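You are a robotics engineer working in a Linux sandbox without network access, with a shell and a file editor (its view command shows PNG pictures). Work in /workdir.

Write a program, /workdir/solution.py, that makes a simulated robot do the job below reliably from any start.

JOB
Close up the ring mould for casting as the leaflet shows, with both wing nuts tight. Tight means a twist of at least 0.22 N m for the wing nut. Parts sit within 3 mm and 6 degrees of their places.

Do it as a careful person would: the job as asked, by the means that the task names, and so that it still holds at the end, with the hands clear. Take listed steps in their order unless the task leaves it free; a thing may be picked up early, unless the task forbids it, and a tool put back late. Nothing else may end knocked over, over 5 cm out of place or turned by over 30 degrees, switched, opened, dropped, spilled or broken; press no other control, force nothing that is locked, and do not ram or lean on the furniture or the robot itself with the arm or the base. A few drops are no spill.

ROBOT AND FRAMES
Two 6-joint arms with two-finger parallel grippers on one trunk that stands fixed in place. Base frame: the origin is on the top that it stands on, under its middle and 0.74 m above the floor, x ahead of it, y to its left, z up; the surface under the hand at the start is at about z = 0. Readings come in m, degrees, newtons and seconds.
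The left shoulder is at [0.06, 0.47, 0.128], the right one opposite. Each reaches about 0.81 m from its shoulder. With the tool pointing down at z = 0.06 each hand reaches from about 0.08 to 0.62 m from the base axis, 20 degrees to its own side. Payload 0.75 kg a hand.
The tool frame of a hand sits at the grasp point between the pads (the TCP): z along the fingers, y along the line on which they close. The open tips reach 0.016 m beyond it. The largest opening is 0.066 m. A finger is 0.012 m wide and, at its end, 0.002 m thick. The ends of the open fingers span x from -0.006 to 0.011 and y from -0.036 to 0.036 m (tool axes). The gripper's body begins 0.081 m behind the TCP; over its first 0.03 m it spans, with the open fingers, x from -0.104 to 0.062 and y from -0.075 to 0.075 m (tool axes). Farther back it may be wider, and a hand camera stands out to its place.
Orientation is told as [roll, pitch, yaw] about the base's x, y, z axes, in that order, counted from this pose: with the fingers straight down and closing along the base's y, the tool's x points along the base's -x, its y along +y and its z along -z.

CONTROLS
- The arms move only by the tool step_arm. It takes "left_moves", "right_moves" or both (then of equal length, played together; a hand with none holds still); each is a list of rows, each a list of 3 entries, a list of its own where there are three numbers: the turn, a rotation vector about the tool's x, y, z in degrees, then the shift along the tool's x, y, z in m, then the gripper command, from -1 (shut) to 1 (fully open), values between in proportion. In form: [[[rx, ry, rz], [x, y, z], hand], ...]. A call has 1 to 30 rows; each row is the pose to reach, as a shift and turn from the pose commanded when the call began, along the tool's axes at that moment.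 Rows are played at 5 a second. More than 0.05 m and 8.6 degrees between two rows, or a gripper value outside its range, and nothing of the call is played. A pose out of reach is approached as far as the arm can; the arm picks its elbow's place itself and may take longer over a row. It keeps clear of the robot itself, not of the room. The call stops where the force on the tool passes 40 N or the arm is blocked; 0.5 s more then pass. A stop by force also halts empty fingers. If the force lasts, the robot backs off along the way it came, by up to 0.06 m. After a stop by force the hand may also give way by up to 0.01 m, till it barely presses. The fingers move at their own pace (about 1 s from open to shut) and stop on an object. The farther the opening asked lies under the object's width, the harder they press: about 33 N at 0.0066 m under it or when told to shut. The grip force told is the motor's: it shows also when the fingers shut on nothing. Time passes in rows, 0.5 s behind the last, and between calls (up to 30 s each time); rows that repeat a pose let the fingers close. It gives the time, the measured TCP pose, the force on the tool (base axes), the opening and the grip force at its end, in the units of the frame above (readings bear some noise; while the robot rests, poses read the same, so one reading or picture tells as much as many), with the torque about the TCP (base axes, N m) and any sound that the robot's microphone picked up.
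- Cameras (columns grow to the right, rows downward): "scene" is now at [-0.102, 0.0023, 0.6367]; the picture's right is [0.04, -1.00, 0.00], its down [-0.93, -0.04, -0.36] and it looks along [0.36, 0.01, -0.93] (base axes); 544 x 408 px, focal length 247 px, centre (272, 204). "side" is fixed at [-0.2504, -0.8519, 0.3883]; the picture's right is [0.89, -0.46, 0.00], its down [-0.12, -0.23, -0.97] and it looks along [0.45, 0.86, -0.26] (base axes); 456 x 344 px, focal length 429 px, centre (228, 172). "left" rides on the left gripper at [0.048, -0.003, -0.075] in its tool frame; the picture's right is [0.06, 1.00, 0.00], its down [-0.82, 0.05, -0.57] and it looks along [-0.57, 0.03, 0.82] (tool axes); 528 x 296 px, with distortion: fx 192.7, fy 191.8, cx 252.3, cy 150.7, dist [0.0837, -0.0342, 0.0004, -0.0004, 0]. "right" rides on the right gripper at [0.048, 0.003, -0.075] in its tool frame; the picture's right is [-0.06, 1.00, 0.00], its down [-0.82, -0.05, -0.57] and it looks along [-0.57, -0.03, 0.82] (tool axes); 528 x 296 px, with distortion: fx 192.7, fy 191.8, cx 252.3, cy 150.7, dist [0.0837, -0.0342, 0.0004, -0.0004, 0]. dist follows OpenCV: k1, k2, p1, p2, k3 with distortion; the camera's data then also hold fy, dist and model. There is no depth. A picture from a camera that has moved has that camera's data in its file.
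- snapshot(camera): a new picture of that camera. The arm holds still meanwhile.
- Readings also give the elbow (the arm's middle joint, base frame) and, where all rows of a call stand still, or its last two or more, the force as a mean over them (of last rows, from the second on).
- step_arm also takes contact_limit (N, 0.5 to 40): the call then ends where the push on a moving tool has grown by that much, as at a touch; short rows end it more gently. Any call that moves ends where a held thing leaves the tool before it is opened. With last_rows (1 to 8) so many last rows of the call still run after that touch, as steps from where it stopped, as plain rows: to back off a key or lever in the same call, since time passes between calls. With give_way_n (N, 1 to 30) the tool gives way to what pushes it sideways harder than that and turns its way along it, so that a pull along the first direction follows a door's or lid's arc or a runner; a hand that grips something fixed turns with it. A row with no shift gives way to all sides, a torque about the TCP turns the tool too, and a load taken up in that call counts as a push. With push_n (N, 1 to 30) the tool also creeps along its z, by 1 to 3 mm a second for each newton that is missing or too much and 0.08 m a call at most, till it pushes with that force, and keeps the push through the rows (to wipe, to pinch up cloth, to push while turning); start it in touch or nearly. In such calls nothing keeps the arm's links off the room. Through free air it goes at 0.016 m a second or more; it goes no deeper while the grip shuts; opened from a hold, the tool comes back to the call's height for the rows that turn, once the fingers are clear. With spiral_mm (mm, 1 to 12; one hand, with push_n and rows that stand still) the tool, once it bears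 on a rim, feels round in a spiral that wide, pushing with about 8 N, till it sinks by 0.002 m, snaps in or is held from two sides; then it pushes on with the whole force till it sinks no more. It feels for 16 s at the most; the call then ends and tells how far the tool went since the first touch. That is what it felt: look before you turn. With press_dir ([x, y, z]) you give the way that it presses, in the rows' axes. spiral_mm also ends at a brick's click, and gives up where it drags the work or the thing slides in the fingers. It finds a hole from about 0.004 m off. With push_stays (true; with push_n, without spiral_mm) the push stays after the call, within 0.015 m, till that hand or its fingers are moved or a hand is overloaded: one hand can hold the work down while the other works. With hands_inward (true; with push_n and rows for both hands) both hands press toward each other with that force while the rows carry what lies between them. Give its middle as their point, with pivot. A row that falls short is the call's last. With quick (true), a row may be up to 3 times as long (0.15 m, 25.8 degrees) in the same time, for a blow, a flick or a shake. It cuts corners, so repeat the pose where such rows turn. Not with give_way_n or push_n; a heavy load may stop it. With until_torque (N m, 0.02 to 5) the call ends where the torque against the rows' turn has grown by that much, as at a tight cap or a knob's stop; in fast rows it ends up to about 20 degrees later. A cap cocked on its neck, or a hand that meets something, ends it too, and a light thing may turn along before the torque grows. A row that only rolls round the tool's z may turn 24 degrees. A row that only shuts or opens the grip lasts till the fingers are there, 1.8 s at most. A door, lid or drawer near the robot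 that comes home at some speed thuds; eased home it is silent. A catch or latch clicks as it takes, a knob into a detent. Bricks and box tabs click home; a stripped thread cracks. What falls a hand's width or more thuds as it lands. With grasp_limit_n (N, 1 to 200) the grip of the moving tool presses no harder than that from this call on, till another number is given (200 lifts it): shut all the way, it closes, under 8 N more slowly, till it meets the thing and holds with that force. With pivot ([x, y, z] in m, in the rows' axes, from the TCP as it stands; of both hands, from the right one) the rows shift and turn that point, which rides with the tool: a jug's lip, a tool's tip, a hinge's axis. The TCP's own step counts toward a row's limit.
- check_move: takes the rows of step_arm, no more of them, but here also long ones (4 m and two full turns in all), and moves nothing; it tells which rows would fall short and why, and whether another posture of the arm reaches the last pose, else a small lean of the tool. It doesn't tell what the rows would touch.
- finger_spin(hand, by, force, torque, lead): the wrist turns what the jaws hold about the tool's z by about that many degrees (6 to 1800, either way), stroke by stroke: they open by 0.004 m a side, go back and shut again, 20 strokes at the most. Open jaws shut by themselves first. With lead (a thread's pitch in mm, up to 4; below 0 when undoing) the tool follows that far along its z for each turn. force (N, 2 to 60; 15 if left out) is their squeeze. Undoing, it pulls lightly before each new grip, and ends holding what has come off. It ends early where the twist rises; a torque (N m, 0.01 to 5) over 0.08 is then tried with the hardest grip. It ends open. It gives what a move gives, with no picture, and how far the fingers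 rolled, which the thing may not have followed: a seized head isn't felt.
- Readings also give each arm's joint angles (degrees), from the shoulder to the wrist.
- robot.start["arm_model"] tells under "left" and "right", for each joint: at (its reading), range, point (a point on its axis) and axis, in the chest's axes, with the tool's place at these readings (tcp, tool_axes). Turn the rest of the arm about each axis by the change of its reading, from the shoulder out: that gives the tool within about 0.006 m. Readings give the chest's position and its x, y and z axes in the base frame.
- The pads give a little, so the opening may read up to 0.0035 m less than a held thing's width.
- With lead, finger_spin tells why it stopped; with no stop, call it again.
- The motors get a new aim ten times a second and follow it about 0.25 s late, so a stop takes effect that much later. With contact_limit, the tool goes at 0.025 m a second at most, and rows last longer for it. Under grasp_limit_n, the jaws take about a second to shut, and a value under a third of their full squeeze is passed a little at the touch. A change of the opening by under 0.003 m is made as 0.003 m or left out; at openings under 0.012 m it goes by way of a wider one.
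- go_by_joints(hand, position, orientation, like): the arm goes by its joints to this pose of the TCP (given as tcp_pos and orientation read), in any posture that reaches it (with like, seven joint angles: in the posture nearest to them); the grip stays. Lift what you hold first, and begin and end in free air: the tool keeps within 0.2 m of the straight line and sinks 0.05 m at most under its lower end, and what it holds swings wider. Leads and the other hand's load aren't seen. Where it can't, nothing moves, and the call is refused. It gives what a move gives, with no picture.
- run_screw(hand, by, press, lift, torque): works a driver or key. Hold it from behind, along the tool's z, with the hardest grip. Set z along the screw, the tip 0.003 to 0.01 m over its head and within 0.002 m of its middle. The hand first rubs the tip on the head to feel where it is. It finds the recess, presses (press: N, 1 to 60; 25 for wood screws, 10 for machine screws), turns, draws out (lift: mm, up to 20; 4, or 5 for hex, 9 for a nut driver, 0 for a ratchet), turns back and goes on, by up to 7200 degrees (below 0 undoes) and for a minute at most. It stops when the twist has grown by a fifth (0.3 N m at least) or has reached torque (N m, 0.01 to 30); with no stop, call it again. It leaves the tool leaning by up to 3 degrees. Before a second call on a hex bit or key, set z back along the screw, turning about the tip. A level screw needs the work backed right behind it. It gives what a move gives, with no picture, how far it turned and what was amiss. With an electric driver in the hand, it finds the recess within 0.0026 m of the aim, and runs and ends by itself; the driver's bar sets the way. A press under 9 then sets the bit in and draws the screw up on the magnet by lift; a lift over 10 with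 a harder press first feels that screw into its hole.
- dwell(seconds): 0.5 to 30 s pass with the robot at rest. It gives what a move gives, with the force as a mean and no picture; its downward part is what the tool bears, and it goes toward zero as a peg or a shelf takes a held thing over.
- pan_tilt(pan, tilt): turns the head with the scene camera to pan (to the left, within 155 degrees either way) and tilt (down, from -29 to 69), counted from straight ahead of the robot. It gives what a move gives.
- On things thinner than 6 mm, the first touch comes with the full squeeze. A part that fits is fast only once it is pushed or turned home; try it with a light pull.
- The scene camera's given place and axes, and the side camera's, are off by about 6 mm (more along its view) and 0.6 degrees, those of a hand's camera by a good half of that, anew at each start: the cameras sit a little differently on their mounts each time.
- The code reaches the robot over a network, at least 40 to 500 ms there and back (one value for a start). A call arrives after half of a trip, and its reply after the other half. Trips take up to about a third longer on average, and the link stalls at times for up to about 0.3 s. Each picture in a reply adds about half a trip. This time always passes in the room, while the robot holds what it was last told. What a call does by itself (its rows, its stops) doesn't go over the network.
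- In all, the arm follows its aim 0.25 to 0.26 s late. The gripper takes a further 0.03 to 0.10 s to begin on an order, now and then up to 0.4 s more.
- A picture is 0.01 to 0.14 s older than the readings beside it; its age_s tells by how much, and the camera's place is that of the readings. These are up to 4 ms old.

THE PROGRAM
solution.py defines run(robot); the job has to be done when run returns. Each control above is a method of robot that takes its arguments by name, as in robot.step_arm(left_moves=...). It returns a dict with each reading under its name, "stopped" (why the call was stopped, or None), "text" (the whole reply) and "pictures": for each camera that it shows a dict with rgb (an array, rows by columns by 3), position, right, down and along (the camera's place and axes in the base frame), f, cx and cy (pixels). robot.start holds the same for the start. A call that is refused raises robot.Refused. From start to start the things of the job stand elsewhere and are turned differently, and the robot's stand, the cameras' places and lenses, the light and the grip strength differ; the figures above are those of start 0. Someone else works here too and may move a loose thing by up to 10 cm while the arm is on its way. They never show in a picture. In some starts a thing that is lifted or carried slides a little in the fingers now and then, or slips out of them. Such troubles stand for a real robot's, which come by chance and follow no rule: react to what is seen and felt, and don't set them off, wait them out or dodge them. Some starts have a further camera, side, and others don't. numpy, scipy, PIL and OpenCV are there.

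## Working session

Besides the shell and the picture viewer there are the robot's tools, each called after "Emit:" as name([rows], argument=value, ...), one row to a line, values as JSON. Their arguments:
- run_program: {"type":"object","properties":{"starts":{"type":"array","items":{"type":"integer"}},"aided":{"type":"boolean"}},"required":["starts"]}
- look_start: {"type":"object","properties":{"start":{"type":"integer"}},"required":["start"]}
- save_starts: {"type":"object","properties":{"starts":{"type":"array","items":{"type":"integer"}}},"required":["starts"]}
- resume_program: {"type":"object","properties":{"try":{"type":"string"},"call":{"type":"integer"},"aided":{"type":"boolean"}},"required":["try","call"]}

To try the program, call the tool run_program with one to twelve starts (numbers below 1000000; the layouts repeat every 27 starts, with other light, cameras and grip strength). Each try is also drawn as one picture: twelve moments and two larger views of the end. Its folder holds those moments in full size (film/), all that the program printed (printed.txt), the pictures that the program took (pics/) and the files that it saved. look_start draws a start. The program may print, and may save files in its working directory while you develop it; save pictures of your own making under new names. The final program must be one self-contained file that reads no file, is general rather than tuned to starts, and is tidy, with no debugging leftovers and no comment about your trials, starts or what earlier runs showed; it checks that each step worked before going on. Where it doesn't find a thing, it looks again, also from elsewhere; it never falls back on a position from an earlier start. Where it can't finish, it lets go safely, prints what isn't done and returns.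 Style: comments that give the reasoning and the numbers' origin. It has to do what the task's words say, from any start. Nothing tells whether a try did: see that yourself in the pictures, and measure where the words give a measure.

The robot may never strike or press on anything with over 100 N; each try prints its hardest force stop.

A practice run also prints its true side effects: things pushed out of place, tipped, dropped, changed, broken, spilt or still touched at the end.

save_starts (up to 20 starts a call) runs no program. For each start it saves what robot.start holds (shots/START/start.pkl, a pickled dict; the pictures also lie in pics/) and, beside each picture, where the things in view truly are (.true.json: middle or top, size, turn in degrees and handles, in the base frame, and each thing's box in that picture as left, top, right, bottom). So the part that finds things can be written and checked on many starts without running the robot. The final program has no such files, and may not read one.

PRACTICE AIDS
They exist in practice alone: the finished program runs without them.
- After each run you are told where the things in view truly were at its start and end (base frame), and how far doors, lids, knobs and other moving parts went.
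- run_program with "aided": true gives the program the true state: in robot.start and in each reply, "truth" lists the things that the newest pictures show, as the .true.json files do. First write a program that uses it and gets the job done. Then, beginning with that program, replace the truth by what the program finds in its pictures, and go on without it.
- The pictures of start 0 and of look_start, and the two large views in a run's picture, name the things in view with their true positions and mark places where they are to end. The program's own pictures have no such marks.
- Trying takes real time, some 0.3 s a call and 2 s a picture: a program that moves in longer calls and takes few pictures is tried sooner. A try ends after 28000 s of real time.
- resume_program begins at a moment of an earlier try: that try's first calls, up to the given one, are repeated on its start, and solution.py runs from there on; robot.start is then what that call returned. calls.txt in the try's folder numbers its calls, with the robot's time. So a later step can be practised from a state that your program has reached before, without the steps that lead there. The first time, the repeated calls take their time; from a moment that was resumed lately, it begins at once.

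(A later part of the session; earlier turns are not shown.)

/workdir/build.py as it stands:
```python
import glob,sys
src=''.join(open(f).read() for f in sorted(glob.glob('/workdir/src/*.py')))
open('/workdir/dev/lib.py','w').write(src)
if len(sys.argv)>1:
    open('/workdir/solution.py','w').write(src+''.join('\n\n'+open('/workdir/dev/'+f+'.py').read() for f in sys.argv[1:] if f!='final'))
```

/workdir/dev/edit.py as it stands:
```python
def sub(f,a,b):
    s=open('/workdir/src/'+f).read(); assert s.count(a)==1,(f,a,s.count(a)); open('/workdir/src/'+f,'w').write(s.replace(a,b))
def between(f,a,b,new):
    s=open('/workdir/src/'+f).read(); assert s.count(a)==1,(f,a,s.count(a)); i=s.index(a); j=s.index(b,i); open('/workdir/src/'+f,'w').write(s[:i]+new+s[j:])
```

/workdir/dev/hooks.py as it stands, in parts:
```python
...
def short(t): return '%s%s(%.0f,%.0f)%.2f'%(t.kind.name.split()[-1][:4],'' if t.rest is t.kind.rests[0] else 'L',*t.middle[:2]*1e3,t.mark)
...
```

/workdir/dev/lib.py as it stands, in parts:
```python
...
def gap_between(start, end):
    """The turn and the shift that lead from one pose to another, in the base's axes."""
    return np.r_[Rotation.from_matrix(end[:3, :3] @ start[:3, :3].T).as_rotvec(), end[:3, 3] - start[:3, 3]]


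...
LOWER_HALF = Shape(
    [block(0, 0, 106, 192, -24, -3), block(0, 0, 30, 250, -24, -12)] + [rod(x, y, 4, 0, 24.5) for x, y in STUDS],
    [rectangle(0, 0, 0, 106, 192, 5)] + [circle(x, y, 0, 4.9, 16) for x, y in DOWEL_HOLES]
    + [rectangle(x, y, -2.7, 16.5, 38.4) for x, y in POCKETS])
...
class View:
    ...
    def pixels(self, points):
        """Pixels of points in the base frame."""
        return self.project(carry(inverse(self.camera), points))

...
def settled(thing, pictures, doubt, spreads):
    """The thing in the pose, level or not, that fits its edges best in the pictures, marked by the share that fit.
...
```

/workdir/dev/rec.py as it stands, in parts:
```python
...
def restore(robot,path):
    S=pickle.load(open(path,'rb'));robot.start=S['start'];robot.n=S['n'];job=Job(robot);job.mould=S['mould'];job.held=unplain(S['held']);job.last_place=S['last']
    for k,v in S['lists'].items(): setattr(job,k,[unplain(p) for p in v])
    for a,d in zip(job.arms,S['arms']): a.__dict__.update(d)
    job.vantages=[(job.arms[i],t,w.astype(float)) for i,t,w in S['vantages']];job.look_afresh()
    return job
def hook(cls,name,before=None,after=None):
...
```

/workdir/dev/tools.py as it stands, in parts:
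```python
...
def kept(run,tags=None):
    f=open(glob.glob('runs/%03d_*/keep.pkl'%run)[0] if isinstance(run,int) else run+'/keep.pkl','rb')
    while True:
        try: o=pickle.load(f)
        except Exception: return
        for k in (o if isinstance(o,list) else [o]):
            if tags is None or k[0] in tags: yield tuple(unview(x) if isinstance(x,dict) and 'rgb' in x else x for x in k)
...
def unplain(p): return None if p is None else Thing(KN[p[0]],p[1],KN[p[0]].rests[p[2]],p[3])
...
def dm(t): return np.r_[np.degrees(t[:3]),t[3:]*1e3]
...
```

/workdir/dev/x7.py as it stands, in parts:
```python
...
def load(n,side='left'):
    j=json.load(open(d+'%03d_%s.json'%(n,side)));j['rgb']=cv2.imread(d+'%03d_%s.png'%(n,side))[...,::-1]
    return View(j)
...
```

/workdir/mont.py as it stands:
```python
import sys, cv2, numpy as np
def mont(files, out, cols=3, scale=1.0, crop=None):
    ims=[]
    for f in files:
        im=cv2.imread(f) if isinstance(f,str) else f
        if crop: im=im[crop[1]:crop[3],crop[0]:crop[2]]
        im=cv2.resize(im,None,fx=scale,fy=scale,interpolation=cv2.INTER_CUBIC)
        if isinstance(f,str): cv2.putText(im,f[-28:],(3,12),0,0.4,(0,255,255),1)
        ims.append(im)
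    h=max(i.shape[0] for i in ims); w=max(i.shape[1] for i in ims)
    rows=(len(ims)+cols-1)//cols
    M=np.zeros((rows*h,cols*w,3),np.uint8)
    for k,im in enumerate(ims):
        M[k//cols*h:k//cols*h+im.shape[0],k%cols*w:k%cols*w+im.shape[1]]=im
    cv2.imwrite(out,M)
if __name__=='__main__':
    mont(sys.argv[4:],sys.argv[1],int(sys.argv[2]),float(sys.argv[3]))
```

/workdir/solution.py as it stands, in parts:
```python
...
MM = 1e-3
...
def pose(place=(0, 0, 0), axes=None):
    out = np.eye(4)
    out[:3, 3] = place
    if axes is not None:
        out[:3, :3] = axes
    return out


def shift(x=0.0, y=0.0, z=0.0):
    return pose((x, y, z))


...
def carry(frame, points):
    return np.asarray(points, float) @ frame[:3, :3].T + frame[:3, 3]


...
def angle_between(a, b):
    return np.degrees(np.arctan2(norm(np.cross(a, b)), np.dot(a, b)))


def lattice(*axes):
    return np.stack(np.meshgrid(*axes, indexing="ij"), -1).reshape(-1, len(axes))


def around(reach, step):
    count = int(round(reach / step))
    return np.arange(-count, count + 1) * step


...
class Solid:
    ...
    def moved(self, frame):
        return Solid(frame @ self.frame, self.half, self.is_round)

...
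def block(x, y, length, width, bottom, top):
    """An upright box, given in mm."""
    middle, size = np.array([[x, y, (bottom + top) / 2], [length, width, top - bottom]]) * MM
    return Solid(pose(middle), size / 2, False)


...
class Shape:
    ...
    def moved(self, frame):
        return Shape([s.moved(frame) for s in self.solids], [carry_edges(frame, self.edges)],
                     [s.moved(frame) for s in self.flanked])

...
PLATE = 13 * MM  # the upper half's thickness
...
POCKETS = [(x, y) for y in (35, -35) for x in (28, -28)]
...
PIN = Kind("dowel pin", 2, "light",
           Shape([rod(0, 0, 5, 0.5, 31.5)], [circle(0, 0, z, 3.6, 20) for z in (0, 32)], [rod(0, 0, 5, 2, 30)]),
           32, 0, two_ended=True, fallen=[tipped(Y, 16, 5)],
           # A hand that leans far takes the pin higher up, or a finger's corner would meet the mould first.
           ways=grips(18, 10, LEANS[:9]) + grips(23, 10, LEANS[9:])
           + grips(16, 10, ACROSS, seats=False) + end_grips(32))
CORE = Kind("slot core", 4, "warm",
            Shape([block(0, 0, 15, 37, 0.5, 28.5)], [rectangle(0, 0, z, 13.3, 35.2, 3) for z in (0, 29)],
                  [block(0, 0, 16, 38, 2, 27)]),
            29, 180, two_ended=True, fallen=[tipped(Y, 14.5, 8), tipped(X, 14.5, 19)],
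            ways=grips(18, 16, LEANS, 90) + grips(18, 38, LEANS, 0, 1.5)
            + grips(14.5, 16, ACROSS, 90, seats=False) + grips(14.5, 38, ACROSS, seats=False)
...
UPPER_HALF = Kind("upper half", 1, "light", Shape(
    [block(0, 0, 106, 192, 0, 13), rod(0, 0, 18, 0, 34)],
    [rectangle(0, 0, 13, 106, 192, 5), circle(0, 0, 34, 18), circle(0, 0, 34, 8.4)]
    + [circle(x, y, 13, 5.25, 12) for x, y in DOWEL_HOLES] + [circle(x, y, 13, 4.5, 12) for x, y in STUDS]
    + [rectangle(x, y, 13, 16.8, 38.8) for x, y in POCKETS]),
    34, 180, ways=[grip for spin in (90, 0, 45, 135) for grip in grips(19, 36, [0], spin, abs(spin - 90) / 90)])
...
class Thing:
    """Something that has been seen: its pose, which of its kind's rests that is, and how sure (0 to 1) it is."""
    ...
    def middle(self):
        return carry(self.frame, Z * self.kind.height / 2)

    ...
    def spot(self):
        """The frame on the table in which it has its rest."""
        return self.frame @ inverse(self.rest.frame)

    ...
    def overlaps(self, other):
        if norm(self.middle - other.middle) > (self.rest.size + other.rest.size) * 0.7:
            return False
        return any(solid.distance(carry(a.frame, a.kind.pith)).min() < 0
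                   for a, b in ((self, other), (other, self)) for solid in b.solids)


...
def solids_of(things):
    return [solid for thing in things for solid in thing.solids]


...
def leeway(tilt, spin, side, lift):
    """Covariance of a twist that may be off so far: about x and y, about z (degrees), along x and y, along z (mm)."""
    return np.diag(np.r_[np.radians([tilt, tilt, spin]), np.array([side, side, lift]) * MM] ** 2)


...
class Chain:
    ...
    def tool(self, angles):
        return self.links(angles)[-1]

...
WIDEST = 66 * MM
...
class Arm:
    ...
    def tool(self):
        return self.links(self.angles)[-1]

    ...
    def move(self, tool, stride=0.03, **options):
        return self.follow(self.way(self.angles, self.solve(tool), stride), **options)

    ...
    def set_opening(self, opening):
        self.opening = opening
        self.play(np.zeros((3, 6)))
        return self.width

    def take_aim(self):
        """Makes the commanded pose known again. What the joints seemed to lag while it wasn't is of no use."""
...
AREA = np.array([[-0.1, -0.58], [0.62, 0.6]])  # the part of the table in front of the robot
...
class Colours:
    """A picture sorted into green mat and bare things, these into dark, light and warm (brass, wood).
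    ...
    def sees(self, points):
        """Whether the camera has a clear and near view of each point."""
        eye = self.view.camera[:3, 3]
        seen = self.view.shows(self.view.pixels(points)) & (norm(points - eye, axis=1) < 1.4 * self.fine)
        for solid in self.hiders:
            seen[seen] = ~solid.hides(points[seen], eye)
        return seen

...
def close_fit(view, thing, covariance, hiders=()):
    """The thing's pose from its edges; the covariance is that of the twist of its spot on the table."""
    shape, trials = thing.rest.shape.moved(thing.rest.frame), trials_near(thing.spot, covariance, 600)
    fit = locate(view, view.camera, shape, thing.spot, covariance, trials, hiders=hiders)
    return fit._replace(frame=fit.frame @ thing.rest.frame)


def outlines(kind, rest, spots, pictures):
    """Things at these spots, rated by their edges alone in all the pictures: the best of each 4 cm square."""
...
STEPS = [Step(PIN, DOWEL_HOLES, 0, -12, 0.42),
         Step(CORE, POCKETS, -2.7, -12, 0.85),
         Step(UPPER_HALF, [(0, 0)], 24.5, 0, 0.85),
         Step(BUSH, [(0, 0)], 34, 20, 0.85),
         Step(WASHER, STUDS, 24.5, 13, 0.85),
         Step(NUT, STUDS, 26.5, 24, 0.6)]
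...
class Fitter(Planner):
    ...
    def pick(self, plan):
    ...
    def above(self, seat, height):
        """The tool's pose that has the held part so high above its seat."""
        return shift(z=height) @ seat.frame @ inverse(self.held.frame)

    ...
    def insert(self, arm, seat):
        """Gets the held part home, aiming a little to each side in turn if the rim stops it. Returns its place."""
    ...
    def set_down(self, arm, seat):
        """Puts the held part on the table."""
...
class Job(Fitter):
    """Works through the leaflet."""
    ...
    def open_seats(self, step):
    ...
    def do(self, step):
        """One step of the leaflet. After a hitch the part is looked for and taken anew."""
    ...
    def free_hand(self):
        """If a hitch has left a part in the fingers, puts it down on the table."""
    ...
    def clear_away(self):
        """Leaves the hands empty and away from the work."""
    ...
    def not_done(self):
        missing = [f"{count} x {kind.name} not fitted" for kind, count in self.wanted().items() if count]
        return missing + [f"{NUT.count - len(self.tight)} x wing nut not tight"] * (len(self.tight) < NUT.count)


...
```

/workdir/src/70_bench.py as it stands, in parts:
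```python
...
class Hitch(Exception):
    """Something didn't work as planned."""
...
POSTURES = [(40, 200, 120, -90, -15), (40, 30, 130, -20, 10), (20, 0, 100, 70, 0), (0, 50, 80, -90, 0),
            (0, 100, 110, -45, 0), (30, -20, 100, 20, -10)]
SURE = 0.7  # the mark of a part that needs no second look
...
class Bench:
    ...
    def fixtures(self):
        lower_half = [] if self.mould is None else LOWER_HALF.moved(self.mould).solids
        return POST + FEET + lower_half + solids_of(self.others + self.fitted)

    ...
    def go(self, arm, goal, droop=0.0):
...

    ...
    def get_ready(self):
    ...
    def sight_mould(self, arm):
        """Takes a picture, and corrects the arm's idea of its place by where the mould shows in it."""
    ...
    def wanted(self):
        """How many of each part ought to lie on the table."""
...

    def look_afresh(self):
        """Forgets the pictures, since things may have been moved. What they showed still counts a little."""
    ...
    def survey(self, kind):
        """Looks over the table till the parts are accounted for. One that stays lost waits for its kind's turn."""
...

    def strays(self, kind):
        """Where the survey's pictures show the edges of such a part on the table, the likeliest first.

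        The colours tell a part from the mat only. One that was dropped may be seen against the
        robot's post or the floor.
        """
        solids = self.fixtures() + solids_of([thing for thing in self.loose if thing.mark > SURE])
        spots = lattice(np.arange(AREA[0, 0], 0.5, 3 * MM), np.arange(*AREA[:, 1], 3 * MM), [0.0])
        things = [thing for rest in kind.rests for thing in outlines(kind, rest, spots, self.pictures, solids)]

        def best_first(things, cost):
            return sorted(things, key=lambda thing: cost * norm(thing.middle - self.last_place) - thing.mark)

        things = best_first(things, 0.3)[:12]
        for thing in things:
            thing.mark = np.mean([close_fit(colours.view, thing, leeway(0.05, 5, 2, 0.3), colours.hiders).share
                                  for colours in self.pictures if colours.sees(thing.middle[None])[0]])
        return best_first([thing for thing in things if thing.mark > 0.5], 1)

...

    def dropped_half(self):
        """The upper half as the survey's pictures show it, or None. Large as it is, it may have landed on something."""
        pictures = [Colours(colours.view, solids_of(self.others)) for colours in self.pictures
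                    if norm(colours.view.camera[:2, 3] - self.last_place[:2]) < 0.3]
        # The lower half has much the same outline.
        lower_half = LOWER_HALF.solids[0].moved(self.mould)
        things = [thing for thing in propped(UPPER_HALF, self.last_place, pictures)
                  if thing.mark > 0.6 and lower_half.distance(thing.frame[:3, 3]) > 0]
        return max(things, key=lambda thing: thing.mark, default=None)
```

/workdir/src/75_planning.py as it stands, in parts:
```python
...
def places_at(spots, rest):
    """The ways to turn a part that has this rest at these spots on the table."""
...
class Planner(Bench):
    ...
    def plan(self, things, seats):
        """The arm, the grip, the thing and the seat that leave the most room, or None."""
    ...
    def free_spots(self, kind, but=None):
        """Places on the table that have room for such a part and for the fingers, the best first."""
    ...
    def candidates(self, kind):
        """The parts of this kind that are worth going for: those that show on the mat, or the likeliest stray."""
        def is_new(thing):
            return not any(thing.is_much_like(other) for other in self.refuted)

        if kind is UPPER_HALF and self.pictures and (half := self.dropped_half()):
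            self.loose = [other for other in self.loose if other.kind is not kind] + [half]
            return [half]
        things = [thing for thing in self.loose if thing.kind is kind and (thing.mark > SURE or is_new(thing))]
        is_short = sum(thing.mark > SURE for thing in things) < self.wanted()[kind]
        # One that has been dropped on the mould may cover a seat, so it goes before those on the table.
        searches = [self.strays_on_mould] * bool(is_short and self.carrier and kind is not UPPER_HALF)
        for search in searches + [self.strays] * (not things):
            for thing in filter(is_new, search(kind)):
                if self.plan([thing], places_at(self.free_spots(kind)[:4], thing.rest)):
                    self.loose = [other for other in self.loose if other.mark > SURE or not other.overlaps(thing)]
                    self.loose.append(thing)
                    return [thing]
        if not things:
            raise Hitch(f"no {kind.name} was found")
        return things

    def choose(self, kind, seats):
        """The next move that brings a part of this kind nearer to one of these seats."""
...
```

```bash
cd /workdir && python3 - <<'E'
import sys; sys.path.insert(0,'dev')
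from edit import *
s=open('src/70_bench.py').read()
a=s.index('    def strays(self, kind):');b=s.index('    def dropped_half(self):')
s=s[:a]+'''    def best_first(self, things, cost=0.3):
        """The things by their marks, less this cost for each metre from where a part was last known to be."""
        return sorted(things, key=lambda thing: cost * norm(thing.middle - self.last_place) - thing.mark)

    def strays(self, kind):
        """Where the survey's pictures show the edges of such a part on the table.

        The colours tell a part from the mat only. One that was dropped may be seen against the
        robot's post or the floor.
        """
        solids = self.fixtures() + solids_of([thing for thing in self.loose if thing.mark > SURE])
        spots = lattice(np.arange(AREA[0, 0], 0.5, 3 * MM), np.arange(*AREA[:, 1], 3 * MM), [0.0])
        things = [thing for rest in kind.rests for thing in outlines(kind, rest, spots, self.pictures, solids)]
        things = self.best_first(things)[:12]
        for thing in things:
            thing.mark = np.mean([close_fit(colours.view, thing, leeway(0.05, 5, 2, 0.3), colours.hiders).share
                                  for colours in self.pictures if colours.sees(thing.middle[None])[0]])
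        return [thing for thing in things if thing.mark > 0.5]

    def strays_on_mould(self, kind):
        """Where new pictures show such a part astray on the mould."""
        arm, pictures, solids = self.carrier, [], self.fixtures()
        arm.opening = WIDEST
        for posture in POSTURES[1:5]:
            self.go(arm, self.posture(arm, *posture))
            pictures.append(Colours(self.sight_mould(arm), solids))
        if kind is PIN:  # the rims of the empty pockets would pass for one
            solids = solids + [block(x, y, 16.5, 38.4, 0, 10).moved(self.mould) for x, y in POCKETS]
        top = 0 if self.wanted()[UPPER_HALF] else PLATE
        spots = carry(self.mould, lattice(around(54 * MM, 2 * MM), around(96 * MM, 2 * MM), [top]))
        things = [thing for rest in kind.rests for thing in outlines(kind, rest, spots, pictures, solids)]
        # A core may have tipped into a pocket. Given such leeway, the mould's own lines would pass for a steel part.
        doubt = leeway(10, 6, 2, 2) if kind is CORE else leeway(0.1, 6, 2, 0.5)
        things = [settled(thing, pictures, doubt, (3, 2, 1)) for thing in self.best_first(things)[:6]]
        return [thing for thing in things if thing.mark > 0.55 and not any(map(thing.overlaps, self.fitted))]

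'''+s[b:]
open('src/70_bench.py','w').write(s)
s=open('src/75_planning.py').read()
a=s.index('        is_short = sum(thing.mark > SURE');b=s.index('        if not things:\n            raise Hitch(f"no {kind.name} was found")')
s=s[:a]+'''        strays = [] if things else self.strays(kind)
        # A core that has been dropped on the mould may cover a pocket, so it goes before those on the table.
        is_short = kind is CORE and sum(thing.mark > SURE for thing in things) < self.wanted()[kind]
        if (is_short or not things) and self.carrier and kind is not UPPER_HALF:
            strays += self.strays_on_mould(kind)
        for thing in filter(is_new, self.best_first(strays, 1)):
            if self.plan([thing], places_at(self.free_spots(kind)[:4], thing.rest)):
                self.loose = [other for other in self.loose if other.mark > SURE or not other.overlaps(thing)] + [thing]
                return [thing]
'''+s[b:]
open('src/75_planning.py','w').write(s)
E
cat >> dev/hooks.py <<'E'
hook(Bench,'strays_on_mould',lambda *a:time.process_time(),lambda r,b,j,k:log('ON MOULD',[short(t)+' tilt %.0f '%angle_between(t.spot[:3,2],Z)+tr(j,k,t.frame) for t in r],'%.0fs'%(time.process_time()-b)))
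E
ls runs/046_start3011/cp runs/045_start2709/cp; grep -n "CHECKPOINT\|^PLAN" runs/046_start3011/log.txt | cut -c1-120 | head -50
cat > dev/n11.py <<'E'
def drop_test(job,step,x,y,z,yaw):
    kind=step.kind
    for _ in range(5):
        try:
            job.free_hand();job.survey(kind);plan=job.choose(kind,job.open_seats(step));job.pick(plan);arm=plan.arm
            if not plan.seat.depth: job.set_down(arm,plan.seat);continue
            job.go(arm,shift(x*MM,y*MM,z*MM)@pose(job.mould[:3,3]-plan.seat.frame[:3,3])@job.above(plan.seat,0))
            arm.set_opening(0.06);job.held=None;job.last_place=arm.tool[:3,3];log('=== DROPPED',kind.name)
            arm.move(shift(z=0.04)@arm.tool);return
        except Hitch as h: log('trouble',h)
def main(robot):
    if abs(robot.start['t']-347.8)<2:
        now=dict(robot.start);S=pickle.load(open('/workdir/shots/5402/start.pkl','rb'))
        robot.start={**S,**{k:v for k,v in now.items() if k!='pictures'}};robot.start['pictures']=S['pictures']
        job=Job(robot)
        for arm in job.arms:
            arm.take_aim();arm.move(shift(z=0.06)@arm.tool)
        job.get_ready()
        job.fitted=[Thing(PIN,s.frame) for s in job.open_seats(STEPS[0])]
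        job.carrier=job.arms[1]
        for s in job.open_seats(STEPS[1]):
            if any(t['name']=='slot core' and norm(np.array(t['centre'])-carry(W(job)@s.frame,Z*0.0145))<0.004 for t in robot.truth): job.fitted.append(Thing(CORE,s.frame))
        log('fitted',len(job.fitted));job.look_afresh();job.loose=[];job.earlier=[]
        job.do(STEPS[1])
    else:
        job=restore(robot,CP);job.carrier=None
        for step,at in ((STEPS[3],(0,45,40,0)),(STEPS[4],(-3,-45,25,0)),(STEPS[5],(28,-72,22,0))):
            drop_test(job,step,*at)
            try: job.do(step)
            except Hitch as h: log('FAILED',h);break
    job.clear_away();print(job.not_done())
CP='/workdir/runs/046_start3011/cp/XXX.pkl'
E
python3 build.py rec hooks n11 && python3 -m pyflakes solution.py 2>/dev/null | head
```

```text
runs/045_start2709/cp:
117.pkl
142.pkl
176.pkl
203.pkl
243.pkl
278.pkl
29.pkl
318.pkl
348.pkl
382.pkl
410.pkl
481.pkl
56.pkl
92.pkl

runs/046_start3011/cp:
118.pkl
152.pkl
186.pkl
213.pkl
242.pkl
274.pkl
289.pkl
412.pkl
449.pkl
479.pkl
512.pkl
556.pkl
585.pkl
621.pkl
693.pkl
85.pkl
35:CHECKPOINT 85 t 252.2 
36:PLAN dowel pin left -5.7 lean 0 cost 0.0 open 24 pin(41,153)0.86 -> [234.01  81.84  12.05] 0.7s call 85
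49:CHECKPOINT 118 t 306.3 
50:PLAN dowel pin left -6.7 lean 0 cost 0.0 open 24 pin(382,328)0.90 -> [161.69 -76.94  12.05] 1.2s call 118
63:CHECKPOINT 152 t 362.6 
64:PLAN slot core left -5.5 lean 0 cost 0.0 open 30 core(80,217)1.01 -> [169.48  37.15  12.05] 0.1s call 152
77:CHECKPOINT 186 t 411.7 
78:PLAN slot core left -5.5 lean 0 cost 0.0 open 30 core(291,91)1.00 -> [225.48  37.74  12.05] 0.1s call 186
91:CHECKPOINT 213 t 451.0 
92:PLAN slot core left -6.6 lean 0 cost 0.0 open 30 core(27,105)0.97 -> [170.22 -32.85  12.05] 0.4s call 213
105:CHECKPOINT 242 t 492.4 
106:PLAN slot core left -8.6 lean 0 cost 0.0 open 30 core(179,128)0.93 -> [226.22 -32.25  12.05] 0.9s call 242
123:CHECKPOINT 274 t 539.0 
124:PLAN upper half right -5.8 lean 0 cost 1.0 open 50 half(228,-352)1.05 -> [197.85   2.45  24.05] 0.2s call 274
133:CHECKPOINT 289 t 567.9 
135:PLAN upper half right -5.9 lean 0 cost 1.0 open 50 half(227,-352)0.97 -> [197.85   2.45  24.05] 3.9s call 289
171:CHECKPOINT 412 t 843.7 
172:PLAN upper half right -5.1 lean 0 cost 0.0 open 50 half(340,-300)1.00 -> [197.85   2.45  24.05] 0.1s call 412
185:CHECKPOINT 449 t 897.0 
186:PLAN pouring bush right -6.5 lean 15 cost 1.0 open 46 bush(87,-39)1.06 -> [197.85   2.45  44.05] 1.6s call 449
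199:CHECKPOINT 479 t 938.6 
200:PLAN washer right -8.9 lean 0 cost 0.0 open 38 wash(13,-232)0.97 -> [198.69 -76.55  37.05] 2.9s call 479
215:CHECKPOINT 512 t 991.3 
216:PLAN washer left -8.9 lean 0 cost 0.0 open 38 wash(317,185)1.00 -> [197.01  81.44  37.05] 1.9s call 512
235:CHECKPOINT 556 t 1058.8 
236:PLAN wing nut right -5.5 lean 0 cost 0.0 open 30 nut(246,-174)0.83 -> [198.24 -75.83  48.05] 0.0s call 556
251:CHECKPOINT 585 t 1108.2 
252:PLAN wing nut right -6.9 lean 0 cost 0.0 open 30 nut(301,-117)1.00 -> [197.25  80.72  48.05] 0.0s call 585
267:CHECKPOINT 621 t 1160.5 tighten
293:CHECKPOINT 693 t 1307.7 tighten
```

```bash
cd /workdir && grep "CHECKPOINT\|^PLAN\|^END" runs/045_start2709/log.txt | cut -c1-100; wc -l runs/045_start2709/calls.txt; sed -n 243p runs/045_start2709/calls.txt; sed -i 's#046_start3011/cp/XXX#045_start2709/cp/243#' dev/n11.py; python3 build.py rec hooks n11; python3 -c "import ast;ast.parse(open('solution.py').read())"
```

```text
CHECKPOINT 29 t 67.7 
PLAN dowel pin left -5.5 lean 0 cost 0.0 open 24 pin(46,141)0.90 -> [229.54 131.12  11.96] 1.2s call
CHECKPOINT 56 t 110.9 
PLAN dowel pin left -5.7 lean 0 cost 0.0 open 24 pin(190,260)0.88 -> [156.9  -27.51  11.97] 0.6s cal
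CHECKPOINT 92 t 159.0 
PLAN slot core left -5.6 lean 0 cost 0.0 open 30 core(165,215)1.04 -> [221.52  17.05  11.97] 0.4s ca
CHECKPOINT 117 t 191.0 
PLAN slot core left -6.8 lean 15 cost 1.0 open 30 core(341,191)0.89 -> [220.92  87.05  11.96] 0.8s c
CHECKPOINT 142 t 221.9 
PLAN slot core left -7.0 lean 0 cost 1.5 open 52 core(351,106)0.87 -> [164.92  86.57  11.97] 0.5s ca
CHECKPOINT 176 t 269.3 
PLAN slot core left -8.2 lean 15 cost 2.5 open 52 core(406,281)0.86 -> [165.52  16.57  11.97] 0.4s c
CHECKPOINT 203 t 307.9 
PLAN upper half right -5.1 lean 0 cost 0.0 open 50 half(229,-229)1.05 -> [193.22  51.81  23.97] 0.1s
CHECKPOINT 243 t 359.9 
PLAN pouring bush left -5.1 lean 0 cost 0.0 open 46 bush(258,190)1.10 -> [193.22  51.81  43.97] 0.2s
CHECKPOINT 278 t 407.1 
PLAN washer right -8.9 lean 0 cost 0.0 open 38 wash(337,-8)0.96 -> [193.9  -27.19  36.97] 4.4s call 
CHECKPOINT 318 t 471.8 
PLAN washer left -10.3 lean 0 cost 0.0 open 38 wash(47,96)0.91 -> [192.54 130.81  36.97] 2.9s call 3
CHECKPOINT 348 t 514.4 
PLAN wing nut right -7.1 lean 0 cost 0.0 open 30 nut(-2,-139)0.74 -> [193.44 -28.41  47.97] 0.1s cal
CHECKPOINT 382 t 569.1 
PLAN wing nut left -8.6 lean 0 cost 0.0 open 30 nut(110,-6)1.00 -> [192.54 130.81  47.97] 0.0s call 
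CHECKPOINT 410 t 609.0 tighten
CHECKPOINT 481 t 749.0 tighten
END t 881.1 calls 552 real 1234 cpu 51 MB 268
552 runs/045_start2709/calls.txt
243 359.9 s snapshot
```

Emit:
resume_program(try="049_start5402", call=153, aided=true)

```text
start 5402: the program ran to its end; ended at 1092 s after 347 calls; force stops 0; side effects: none; picture: runs/051_start5402/film.png
truly, at the start (base frame, m): dowel pin middle [0.112, 0.204, 0.016], turned -133.0 degrees; dowel pin middle [0.158, 0.263, 0.016], turned -56.0 degrees; slot core middle [0.217, 0.179, 0.015], turned -98.0 degrees; slot core middle [0.296, 0.125, 0.015], turned 173.0 degrees; slot core middle [0.012, 0.139, 0.015], turned -147.0 degrees; slot core middle [0.284, 0.476, 0.015], turned 114.0 degrees; upper mould half middle [0.229, -0.277, 0.017], turned -72.0 degrees; pouring bush middle [0.282, 0.399, 0.02], turned -144.0 degrees; thick washer middle [-0.038, 0.262, 0.003], turned 29.0 degrees; thick washer middle [0.107, -0.143, 0.003], turned 105.0 degrees; wing nut middle [0.209, -0.096, 0.011], turned -54.0 degrees; wing nut middle [0.058, -0.317, 0.011], turned 34.0 degrees; mould leaflet middle [0.46, 0.122, 0.133], turned -86.0 degrees; dowel holder middle [0.206, 0.32, 0.008], turned -90.0 degrees; aluminium ingot middle [0.451, 0.395, 0.016], turned 3.0 degrees
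truly, at the end (base frame, m): dowel pin middle [0.183, 0.129, 0.028], turned -58.0 degrees; dowel pin middle [0.109, -0.029, 0.028], turned -41.0 degrees; slot core middle [0.118, 0.015, 0.027], turned -90.0 degrees; slot core middle [0.118, 0.085, 0.027], turned -90.0 degrees; slot core middle [0.174, 0.085, 0.027], turned 90.0 degrees; slot core middle [0.174, 0.015, 0.027], turned 90.0 degrees; upper mould half middle [0.229, -0.277, 0.017], turned -72.0 degrees; pouring bush middle [0.282, 0.399, 0.02], turned -144.0 degrees; thick washer middle [-0.038, 0.262, 0.003], turned 29.0 degrees; thick washer middle [0.107, -0.143, 0.003], turned 105.0 degrees; wing nut middle [0.209, -0.096, 0.011], turned -54.0 degrees; wing nut middle [0.058, -0.317, 0.011], turned 34.0 degrees; raw d-ring middle [0.253, -0.625, 0.027], turned -90.0 degrees; raw rectangle ring middle [0.21, -0.625, 0.025], turned -90.0 degrees; raw slider middle [0.167, -0.625, 0.026], turned -90.0 degrees; dowel holder middle [0.206, 0.32, 0.008], turned -90.0 degrees
['1 x upper half not fitted', '1 x pouring bush not fitted', '2 x wing nut not fitted', '2 x washer not fitted', '2 x wing nut not tight']
```

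```bash
cd /workdir; grep -v "sight\|take_in" runs/051_start5402/log.txt | cut -c1-220
```

```text
overview True (array([143.26,  49.76,  23.96]), np.float64(-0.1529529832087977)) ['ingo(432,454)1.12', 'hold(200,314)1.04', 'leaf(428,122)0.89', 'half(225,-274)1.10']
fitted 2
surveyed ['half(224,-276)0.82', 'bush(281,398)0.95', 'core(215,178)0.94', 'core(284,473)0.93', 'wash(-40,262)0.93', 'wash(103,-144)0.92', 'nut(205,-97)0.90', 'core(10,139)0.73']
CHECKPOINT 89 t 593.1 
ON MOULD ['coreL(167,84)0.83 tilt 26 T[0.2 0.3 1.3] tilt 64 yaw -90.0'] 4s
PLAN slot core left -14.7 lean 33 cost 3.7 open 46 coreL(167,84)0.83 -> [171.17  14.68  11.96] 7.1s call 100
HITCH in find_again : the slot core isn't where it was t 633.4 call 102
CHECKPOINT 102 t 633.4 
ON MOULD [] 4s
PLAN slot core left -5.5 lean 0 cost 0.0 open 30 core(215,178)0.94 -> [171.17  14.68  11.96] 4.2s call 111
  again [ 0.05 -0.    0.8  -0.27  0.19  0.14] sh 0.63 mk 0.25 from plan [ 0.05 -0.    0.79 -0.19  0.08  0.14] T[-0.6  0.6  0.3] tilt 0 yaw -98.0
  reached [-0.03 -0.11 -0.04 -0.53  0.63  0.99] [ 1.  -0.1  3.1]
  noted [-0.07 -0.5  -0.  ] T[-0.7  0.9  0.3] tilt 0 yaw -98.0
  picked 0.0154 33.3 hold [-0.02  0.19 -0.03  1.43  0.01 -0.15]
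STOPPED step_arm stopped in row 7 (left hand): the held thing left the tool; the commanded pose is now the measured one
HITCH in travel : the left arm was stopped on its way t 677.6 call 124
HITCH in check_hold : the slot core slipped out of the fingers t 677.6 call 124
surveyed ['half(224,-276)0.82', 'bush(282,397)1.00', 'wash(-40,262)0.93', 'wash(103,-144)0.92', 'nut(205,-97)0.86', 'core(284,473)0.83', 'core(9,138)0.79', 'coreL(115,202)0.73']
CHECKPOINT 130 t 692.5 
ON MOULD ['coreL(167,84)0.81 tilt 26 T[0.3 0.3 1.4] tilt 64 yaw -90.0', 'coreL(167,85)0.58 tilt 59 T[ 0.6 -0.5 -0.7] tilt 64 yaw -90.0'] 4s
PLAN slot core left -5.5 lean 0 cost 0.0 open 30 core(284,473)0.83 -> [171.17  14.68  11.96] 6.3s call 139
  again [ 0.12 -0.24 -0.93 -0.13  0.53  0.51] sh 0.76 mk 0.38 from plan [ 0.12 -0.24 -0.66  0.02  1.92  0.51] T[-1.1  0.3 -0.1] tilt 0 yaw 114.0
  reached [-0.02 -0.05 -0.12  0.61 -0.5  -0.87] [0.5 1.  1.6]
  noted [ 0.1  -0.23  0.  ] T[-1.4  0.5 -0.1] tilt 0 yaw 114.0
  picked 0.0154 32.9 hold [-0.06 -0.06 -0.02  0.45  0.02 -1.09]
  hold [0. 0. 0. 0. 0. 0.] 0.0154 T[0.2 0.8 0.4] tilt 0 yaw 90.0
  tilt [0. 0. 0. 0. 0. 0.] T[0.2 0.8 0.4] tilt 0 yaw 90.0
  lined 11 [ 0.38 -0.44  2.33]
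  lowered [ 0.11 -0.23 -0.39] [ 2.  -1.4  0.9]
  seat [ 0.09  0.08 -0.09 -0.12 -0.01 -0.83] sh 0.84 mk 0.39 T[-0.  -0.   0.5] tilt 0 yaw 90.0 t 768.7
CHECKPOINT 173 t 768.7 
ON MOULD ['coreL(167,85)0.83 tilt 26 T[0.4 0.2 1.1] tilt 64 yaw -90.0'] 4s
PLAN slot core left -14.5 lean 33 cost 3.7 open 46 coreL(167,85)0.83 -> [171.35  84.68  11.96] 6.7s call 182
HITCH in find_again : the slot core isn't where it was t 798.3 call 184
CHECKPOINT 184 t 798.3 
ON MOULD ['coreL(167,85)0.85 tilt 26 T[0.2 0.1 0.9] tilt 64 yaw -90.0'] 5s
PLAN slot core left -5.8 lean 0 cost 0.0 open 30 core(9,138)0.79 -> [171.35  84.68  11.96] 5.0s call 193
  again [ 0.04 -0.06  1.03 -0.03  0.2  -0.12] sh 0.69 mk 0.26 from plan [ 0.04 -0.06  1.99  0.46  1.25 -0.12] T[0.1 0.1 0.6] tilt 0 yaw -147.0
  reached [-0.26  0.1  -0.41 -1.36 -0.35  0.42] [-0.6 -1.   2.4]
  noted [0. 0. 0.] T[0.5 0.5 0.6] tilt 0 yaw -147.0
  picked 0.0154 33.3 hold [ 0.03 -0.12 -0.31 -1.07 -0.01 -0.22]
  hold [0. 0. 0. 0. 0. 0.] 0.0154 T[-0.  -0.   0.4] tilt 1 yaw 88.0
  tilt [0. 0. 0. 0. 0. 0.] T[-0.  -0.   0.4] tilt 1 yaw 88.0
  lined 13 [-27.33  -9.04   4.55]
  BLOCKED [-27.89  -9.18  12.75] [-12.1  -0.8   8.2]
  tilt [0. 0. 0. 0. 0. 0.] T[0.3 0.2 0.3] tilt 2 yaw 88.0
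  lined 13 [-27.98  -8.47   2.8 ]
  BLOCKED [-28.05  -8.58  11.81] [-12.7   2.1  11.9]
  tilt [0. 0. 0. 0. 0. 0.] T[-0.5  0.5  0.5] tilt 2 yaw 88.0
  lined 13 [1.41 1.25 1.36]
  BLOCKED [ 1.03 -1.29  8.82] [ 0.4  1.4 15.2]
  tilt [0. 0. 0. 0. 0. 0.] T[-0.3 -0.1  1.2] tilt 1 yaw 90.0
  lined 3 [0.19 0.34 1.24]
  lowered [ 1.12  0.07 -0.44] [0.8 0.7 6.9]
  seat [ 0.1  -0.18 -0.12 -0.05 -0.24 -0.63] sh 0.82 mk 0.39 T[-0.   0.   0.5] tilt 0 yaw 90.0 t 955.4
CHECKPOINT 271 t 955.4 
ON MOULD [] 5s
PLAN slot core left -13.4 lean 40 cost 4.2 open 52 coreL(115,208)0.93 -> [115.17  14.83  11.96] 5.8s call 280
  again [ 0.02 -0.01  1.3  -0.83 -0.73 -0.12] sh 0.77 mk 0.35 from plan [ 0.02 -0.01  2.06 -1.36 -0.93 -0.12] T[ 1.1 -0.6  0.1] tilt 90 yaw -110.0
  reached [-0.09 -0.22  0.25  0.07  0.35 -0.64] [-0.9 -0.4  2. ]
  noted [-0.24  0.08  0.  ] T[ 1.2 -1.2  0.1] tilt 90 yaw -110.0
  picked 0.0374 33.0 hold [ 0.15  0.15 -0.02 -0.33 -0.03 -0.47]
  hold [0. 0. 0. 0. 0. 0.] 0.0374 T[-0.7  0.2 -0.9] tilt 0 yaw -91.0
  tilt [0. 0. 0. 0. 0. 0.] T[-0.7  0.2 -0.9] tilt 0 yaw -91.0
  lined 3 [ 0.12 -0.2   3.04]
  lowered [ 0.68 -0.16  0.91] [ 2.  -1.3  7.9]
  seat [ 0.28  0.33  0.17  0.27 -0.17 -0.77] sh 1.00 mk 0.50 T[ 0.  -0.   0.5] tilt 0 yaw -90.0 t 1018.7
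surveyed ['half(224,-276)0.82', 'wash(-41,261)1.02', 'bush(281,396)0.97', 'wash(103,-143)0.96', 'nut(206,-97)0.95', 'core(249,86)0.79']
CHECKPOINT 313 t 1033.5 
PLAN slot core left -5.7 lean 0 cost 0.0 open 30 core(249,86)0.79 -> [115.35  84.83  11.96] 0.1s call 313
HITCH in find_again : the slot core lies otherwise than it seemed t 1041.0 call 316
CHECKPOINT 316 t 1041.0 
PLAN slot core left -20.2 lean 55 cost 5.2 open 52 coreL(248,86)1.00 -> [115.35  84.83  11.96] 0.4s call 316
  again [-0.    0.08  0.36  0.38  0.09 -0.76] sh 0.80 mk 0.38 from plan [-0.    0.08 -0.14 -0.23  0.04 -0.74] T[ 0.6 -0.   0.7] tilt 90 yaw -91.0
  reached [ 0.08  0.04 -0.02  0.13  0.32  0.05] [-1.3  2.   2. ]
  noted [ 0.25 -0.01  0.  ] T[ 0.4 -0.5  0.7] tilt 90 yaw -91.0
  picked 0.0373 32.9 hold [ 0.09 -0.04  0.02 -0.62 -0.01 -0.09]
  hold [0. 0. 0. 0. 0. 0.] 0.0373 T[0.4 0.3 0.4] tilt 1 yaw -90.0
  tilt [0. 0. 0. 0. 0. 0.] T[0.4 0.3 0.4] tilt 1 yaw -90.0
  lined 7 [-0.29 -0.28  1.83]
  lowered [-0.46  0.26  0.28] [ 2.9 -2.2  5.2]
  seat [ 0.1   0.7   0.06  0.02 -0.18 -0.12] sh 1.00 mk 0.50 T[0.  0.  0.5] tilt 0 yaw -90.0 t 1084.0
END t 1092.4 calls 347 real 796 cpu 82 MB 445
```

```bash
cd /workdir && cat dev/tools.py | head -50; cat > dev/x11.py <<'E'
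from tools import *
d='runs/051_start5402'
K=list(kept(d,['take','mould']))
out=[]
for i,k in enumerate(K):
    if k[0]=='take':
        v=k[1];c=v.camera
        if norm(c[:2,3]-[0.167,0.084])<0.16 and c[2,3]<0.2: print(i,c[:3,3],c[:3,2]);out.append(i)
import pickle;pickle.dump([K[i] for i in out],open('dev/x11.pkl','wb'))
ims=[cv2.resize(K[i][1].rgb.astype(np.uint8),None,fx=1.5,fy=1.5) for i in out[-6:]]
while len(ims)%2: ims.append(ims[0]*0)
cv2.imwrite('v/x11.png',np.vstack([np.hstack(ims[j:j+2]) for j in range(0,len(ims),2)])[...,::-1])
E
PYTHONPATH=dev python3 dev/x11.py
```

```text
import os,sys,pickle,glob;os.chdir('/workdir');sys.path[:0]=['/workdir','/workdir/dev']
from lib import *
from mont import mont
np.set_printoptions(precision=2,suppress=True,linewidth=170)
def show(v,items,box=None,size=400,gamma=0.7,text=None):
    if box is None:
        uv=np.vstack([i[0] for i in items]);c=(uv.min(0)+uv.max(0))/2;r=max((uv.max(0)-uv.min(0)).max()/2+8,16);box=(c[0]-r,c[1]-r,2*r,2*r)
    if box=='all': box=(0,0,v.width,v.height)
    S=size/box[2];im=(255*(v.rgb[...,::-1]/255.)**gamma).astype(np.uint8)
    im=cv2.warpAffine(im,np.array([[S,0,-S*box[0]],[0,S,-S*box[1]]],float),(size,int(round(box[3]*S))),flags=cv2.INTER_CUBIC)
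    for uv,col in items:
        for u in (uv-box[:2])*S:
            if np.all(abs(u)<3000): cv2.circle(im,(int(u[0]*8),int(u[1]*8)),9,col,-1,cv2.LINE_AA,3)
    if text: cv2.putText(im,str(text),(3,14),0,0.45,(0,255,255),1)
    return im
def over(v,shape,frame,col=(0,0,255),camera=None):
    camera=v.camera if camera is None else camera
    e=shape.seen_from(carry(inverse(frame),camera[:3,3]));return v.project(carry(inverse(camera)@frame,e[:,:3])),col
def unview(d):
    b=d['blind'];b=b if b.ndim==2 else np.unpackbits(b)[:d['height']*d['width']].reshape(d['height'],d['width'])
    v=View.__new__(View);v.__dict__.update(d|{'rgb':d['rgb'].astype(np.float32),'blind':b.astype(np.float32),'_evidence':{}});return v
def kept(run,tags=None):
    f=open(glob.glob('runs/%03d_*/keep.pkl'%run)[0] if isinstance(run,int) else run+'/keep.pkl','rb')
    while True:
        try: o=pickle.load(f)
        except Exception: return
        for k in (o if isinstance(o,list) else [o]):
            if tags is None or k[0] in tags: yield tuple(unview(x) if isinstance(x,dict) and 'rgb' in x else x for x in k)
def crop(v,p,r=45,size=300,gamma=0.7,items=(),text=None):
    c=v.pixels(np.array(p,float));return show(v,list(items),(c[0]-r,c[1]-r,2*r,2*r),size,gamma,text)
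KN={k.name:k for k in PARTS+OTHERS}
KINDS={'dowel pin':PIN,'slot core':CORE,'upper mould half':UPPER_HALF,'pouring bush':BUSH,'thick washer':WASHER,'wing nut':NUT}
def unplain(p): return None if p is None else Thing(KN[p[0]],p[1],KN[p[0]].rests[p[2]],p[3])
def Wof(M):
    m=M[:3,3];return pose([min((0.146,0.196),key=lambda x:abs(x-m[0])),min((-.05,0,.05),key=lambda x:abs(x-m[1])),MOULD_TOP])@inverse(M)
def dm(t): return np.r_[np.degrees(t[:3]),t[3:]*1e3]
def upright(T,M):
    "true upright things on the table, in the run's frame"
    out=[]
    for t in T:
        k=KINDS.get(t['name'])
        if k and t['tilt']<3 and t['foot_top_z'][0]<0.002: out.append(Thing(k,inverse(Wof(M))@shift(*t['centre'][:2])@turn(Z,t['yaw']-(90 if k in(CORE,UPPER_HALF) else 0))))
    return outTraceback (most recent call last):
  File "/workdir/dev/x11.py", line 1, in <module>
    from tools import *
  File "/workdir/dev/tools.py", line 2, in <module>
    from lib import *
  File "/workdir/dev/lib.py", line 18, in <module>
    import cv2
ModuleNotFoundError: No module named 'cv2'
```

View /workdir/v/x11.png

```text
The path /workdir/v/x11.png does not exist. Please provide a valid path.
```

```bash
cd /workdir && python3 dev/x11.py
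```

```text
7 [ 0.14 -0.05  0.19] [ 0.04  0.58 -0.82]
15 [0.14 0.15 0.18] [ 0.03 -0.58 -0.81]
36 [0.05 0.08 0.12] [ 0.91  0.02 -0.4 ]
41 [0.21 0.13 0.16] [ 0.05  0.57 -0.82]
55 [0.05 0.08 0.12] [ 0.91  0.03 -0.4 ]
75 [0.25 0.14 0.16] [-0.01 -0.58 -0.81]
76 [0.21 0.09 0.15] [-0.01 -0.03 -1.  ]
```

View /workdir/v/x11.png

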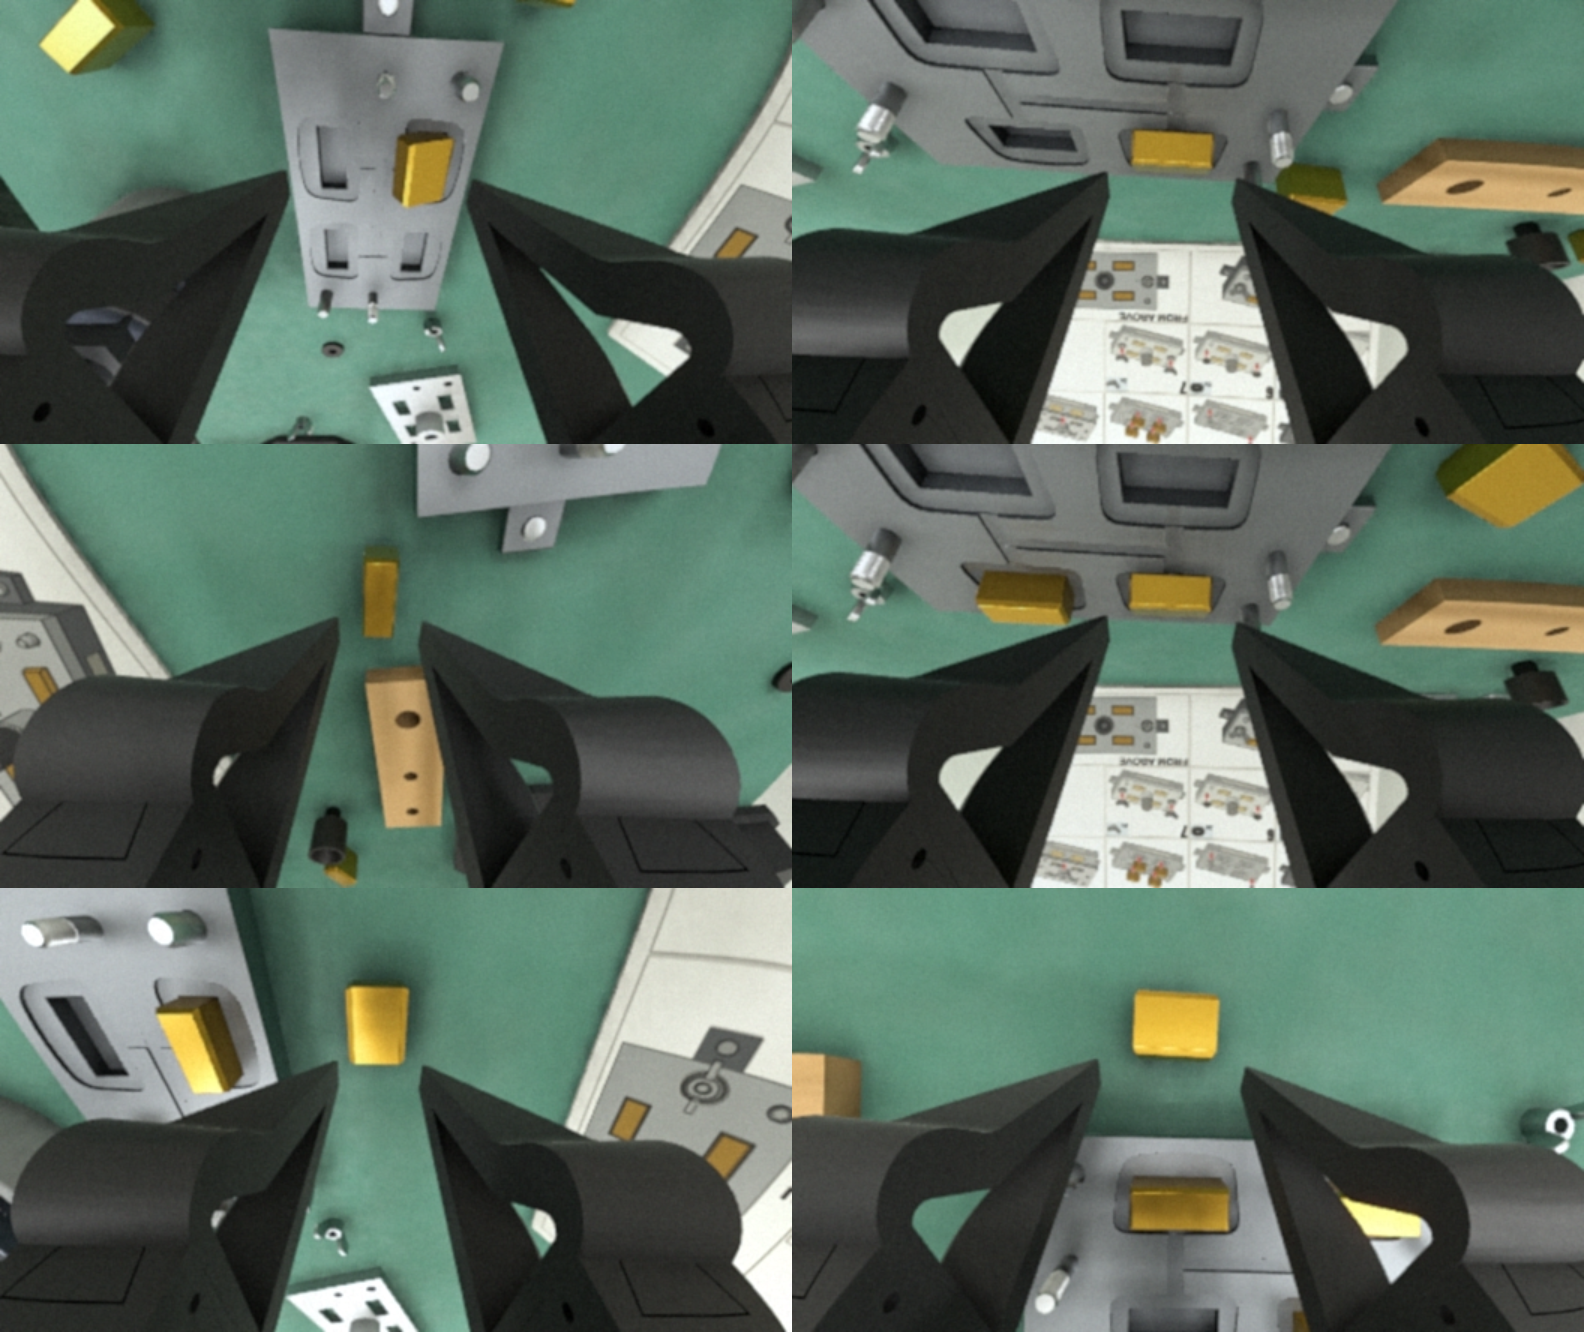

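```bash
cd /workdir && cat > dev/x12.py <<'E'
from tools import *
K=list(kept('runs/051_start5402',['take','mould']))
for i in (36,55):
    ks=[k for k in K[i-4:i]];print([k[0] for k in ks])
    M=ks[0][8];fitted=[unplain(p) for p in ks[0][4]];solids=LOWER_HALF.moved(M).solids+solids_of(fitted)
    pictures=[Colours(k[1],solids) for k in ks]
    spots = carry(M, lattice(around(54 * MM, 2 * MM), around(96 * MM, 2 * MM), [0]))
    things = [thing for rest in CORE.rests for thing in outlines(CORE, rest, spots, pictures, solids)]
    S=[settled(thing, pictures, leeway(10, 6, 2, 2), (3, 2, 1)) for thing in sorted(things, key=lambda thing: -thing.mark)[:6]]
    print([round(t.mark,2) for t in S])
    t=max(S,key=lambda t:t.mark);v=K[i][1]
    for D in (leeway(1.5,2,3,2),leeway(.3,.5,.7,.5)):
        f=close_fit(v,t,D+leeway(.2,.2,.5,.5),solids);print(f.share,f.mark,dm(gap_between(t.frame,f.frame)))
    print('warm',Colours(v,[]).tones['warm'][tuple(np.round(v.pixels(t.middle[None])[0][::-1]).astype(int))])
E
python3 dev/x12.py
```

```text
['mould', 'mould', 'mould', 'mould']
[np.float64(0.83), np.float64(0.28), np.float64(0.31), np.float64(0.46), np.float64(0.44), np.float64(0.31)]
0.6046511627906976 0.2517379405886627 [-0.92  2.55 -0.65 -2.22 -0.11  3.17]
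0.6046511627906976 0.15890488735465116 [ 0.08  0.07  0.11  0.6   0.17 -0.74]
warm 1.0
['mould', 'mould', 'mould', 'mould']
[np.float64(0.83), np.float64(0.43), np.float64(0.31), np.float64(0.43), np.float64(0.55), np.float64(0.3)]
0.6 0.20371432834201378 [-1.68  1.12 -1.74 -2.04 -0.09  2.41]
0.6511627906976745 0.1682248137718023 [ 0.14  0.1   0.12  0.96  0.21 -0.84]
warm 1.0
```

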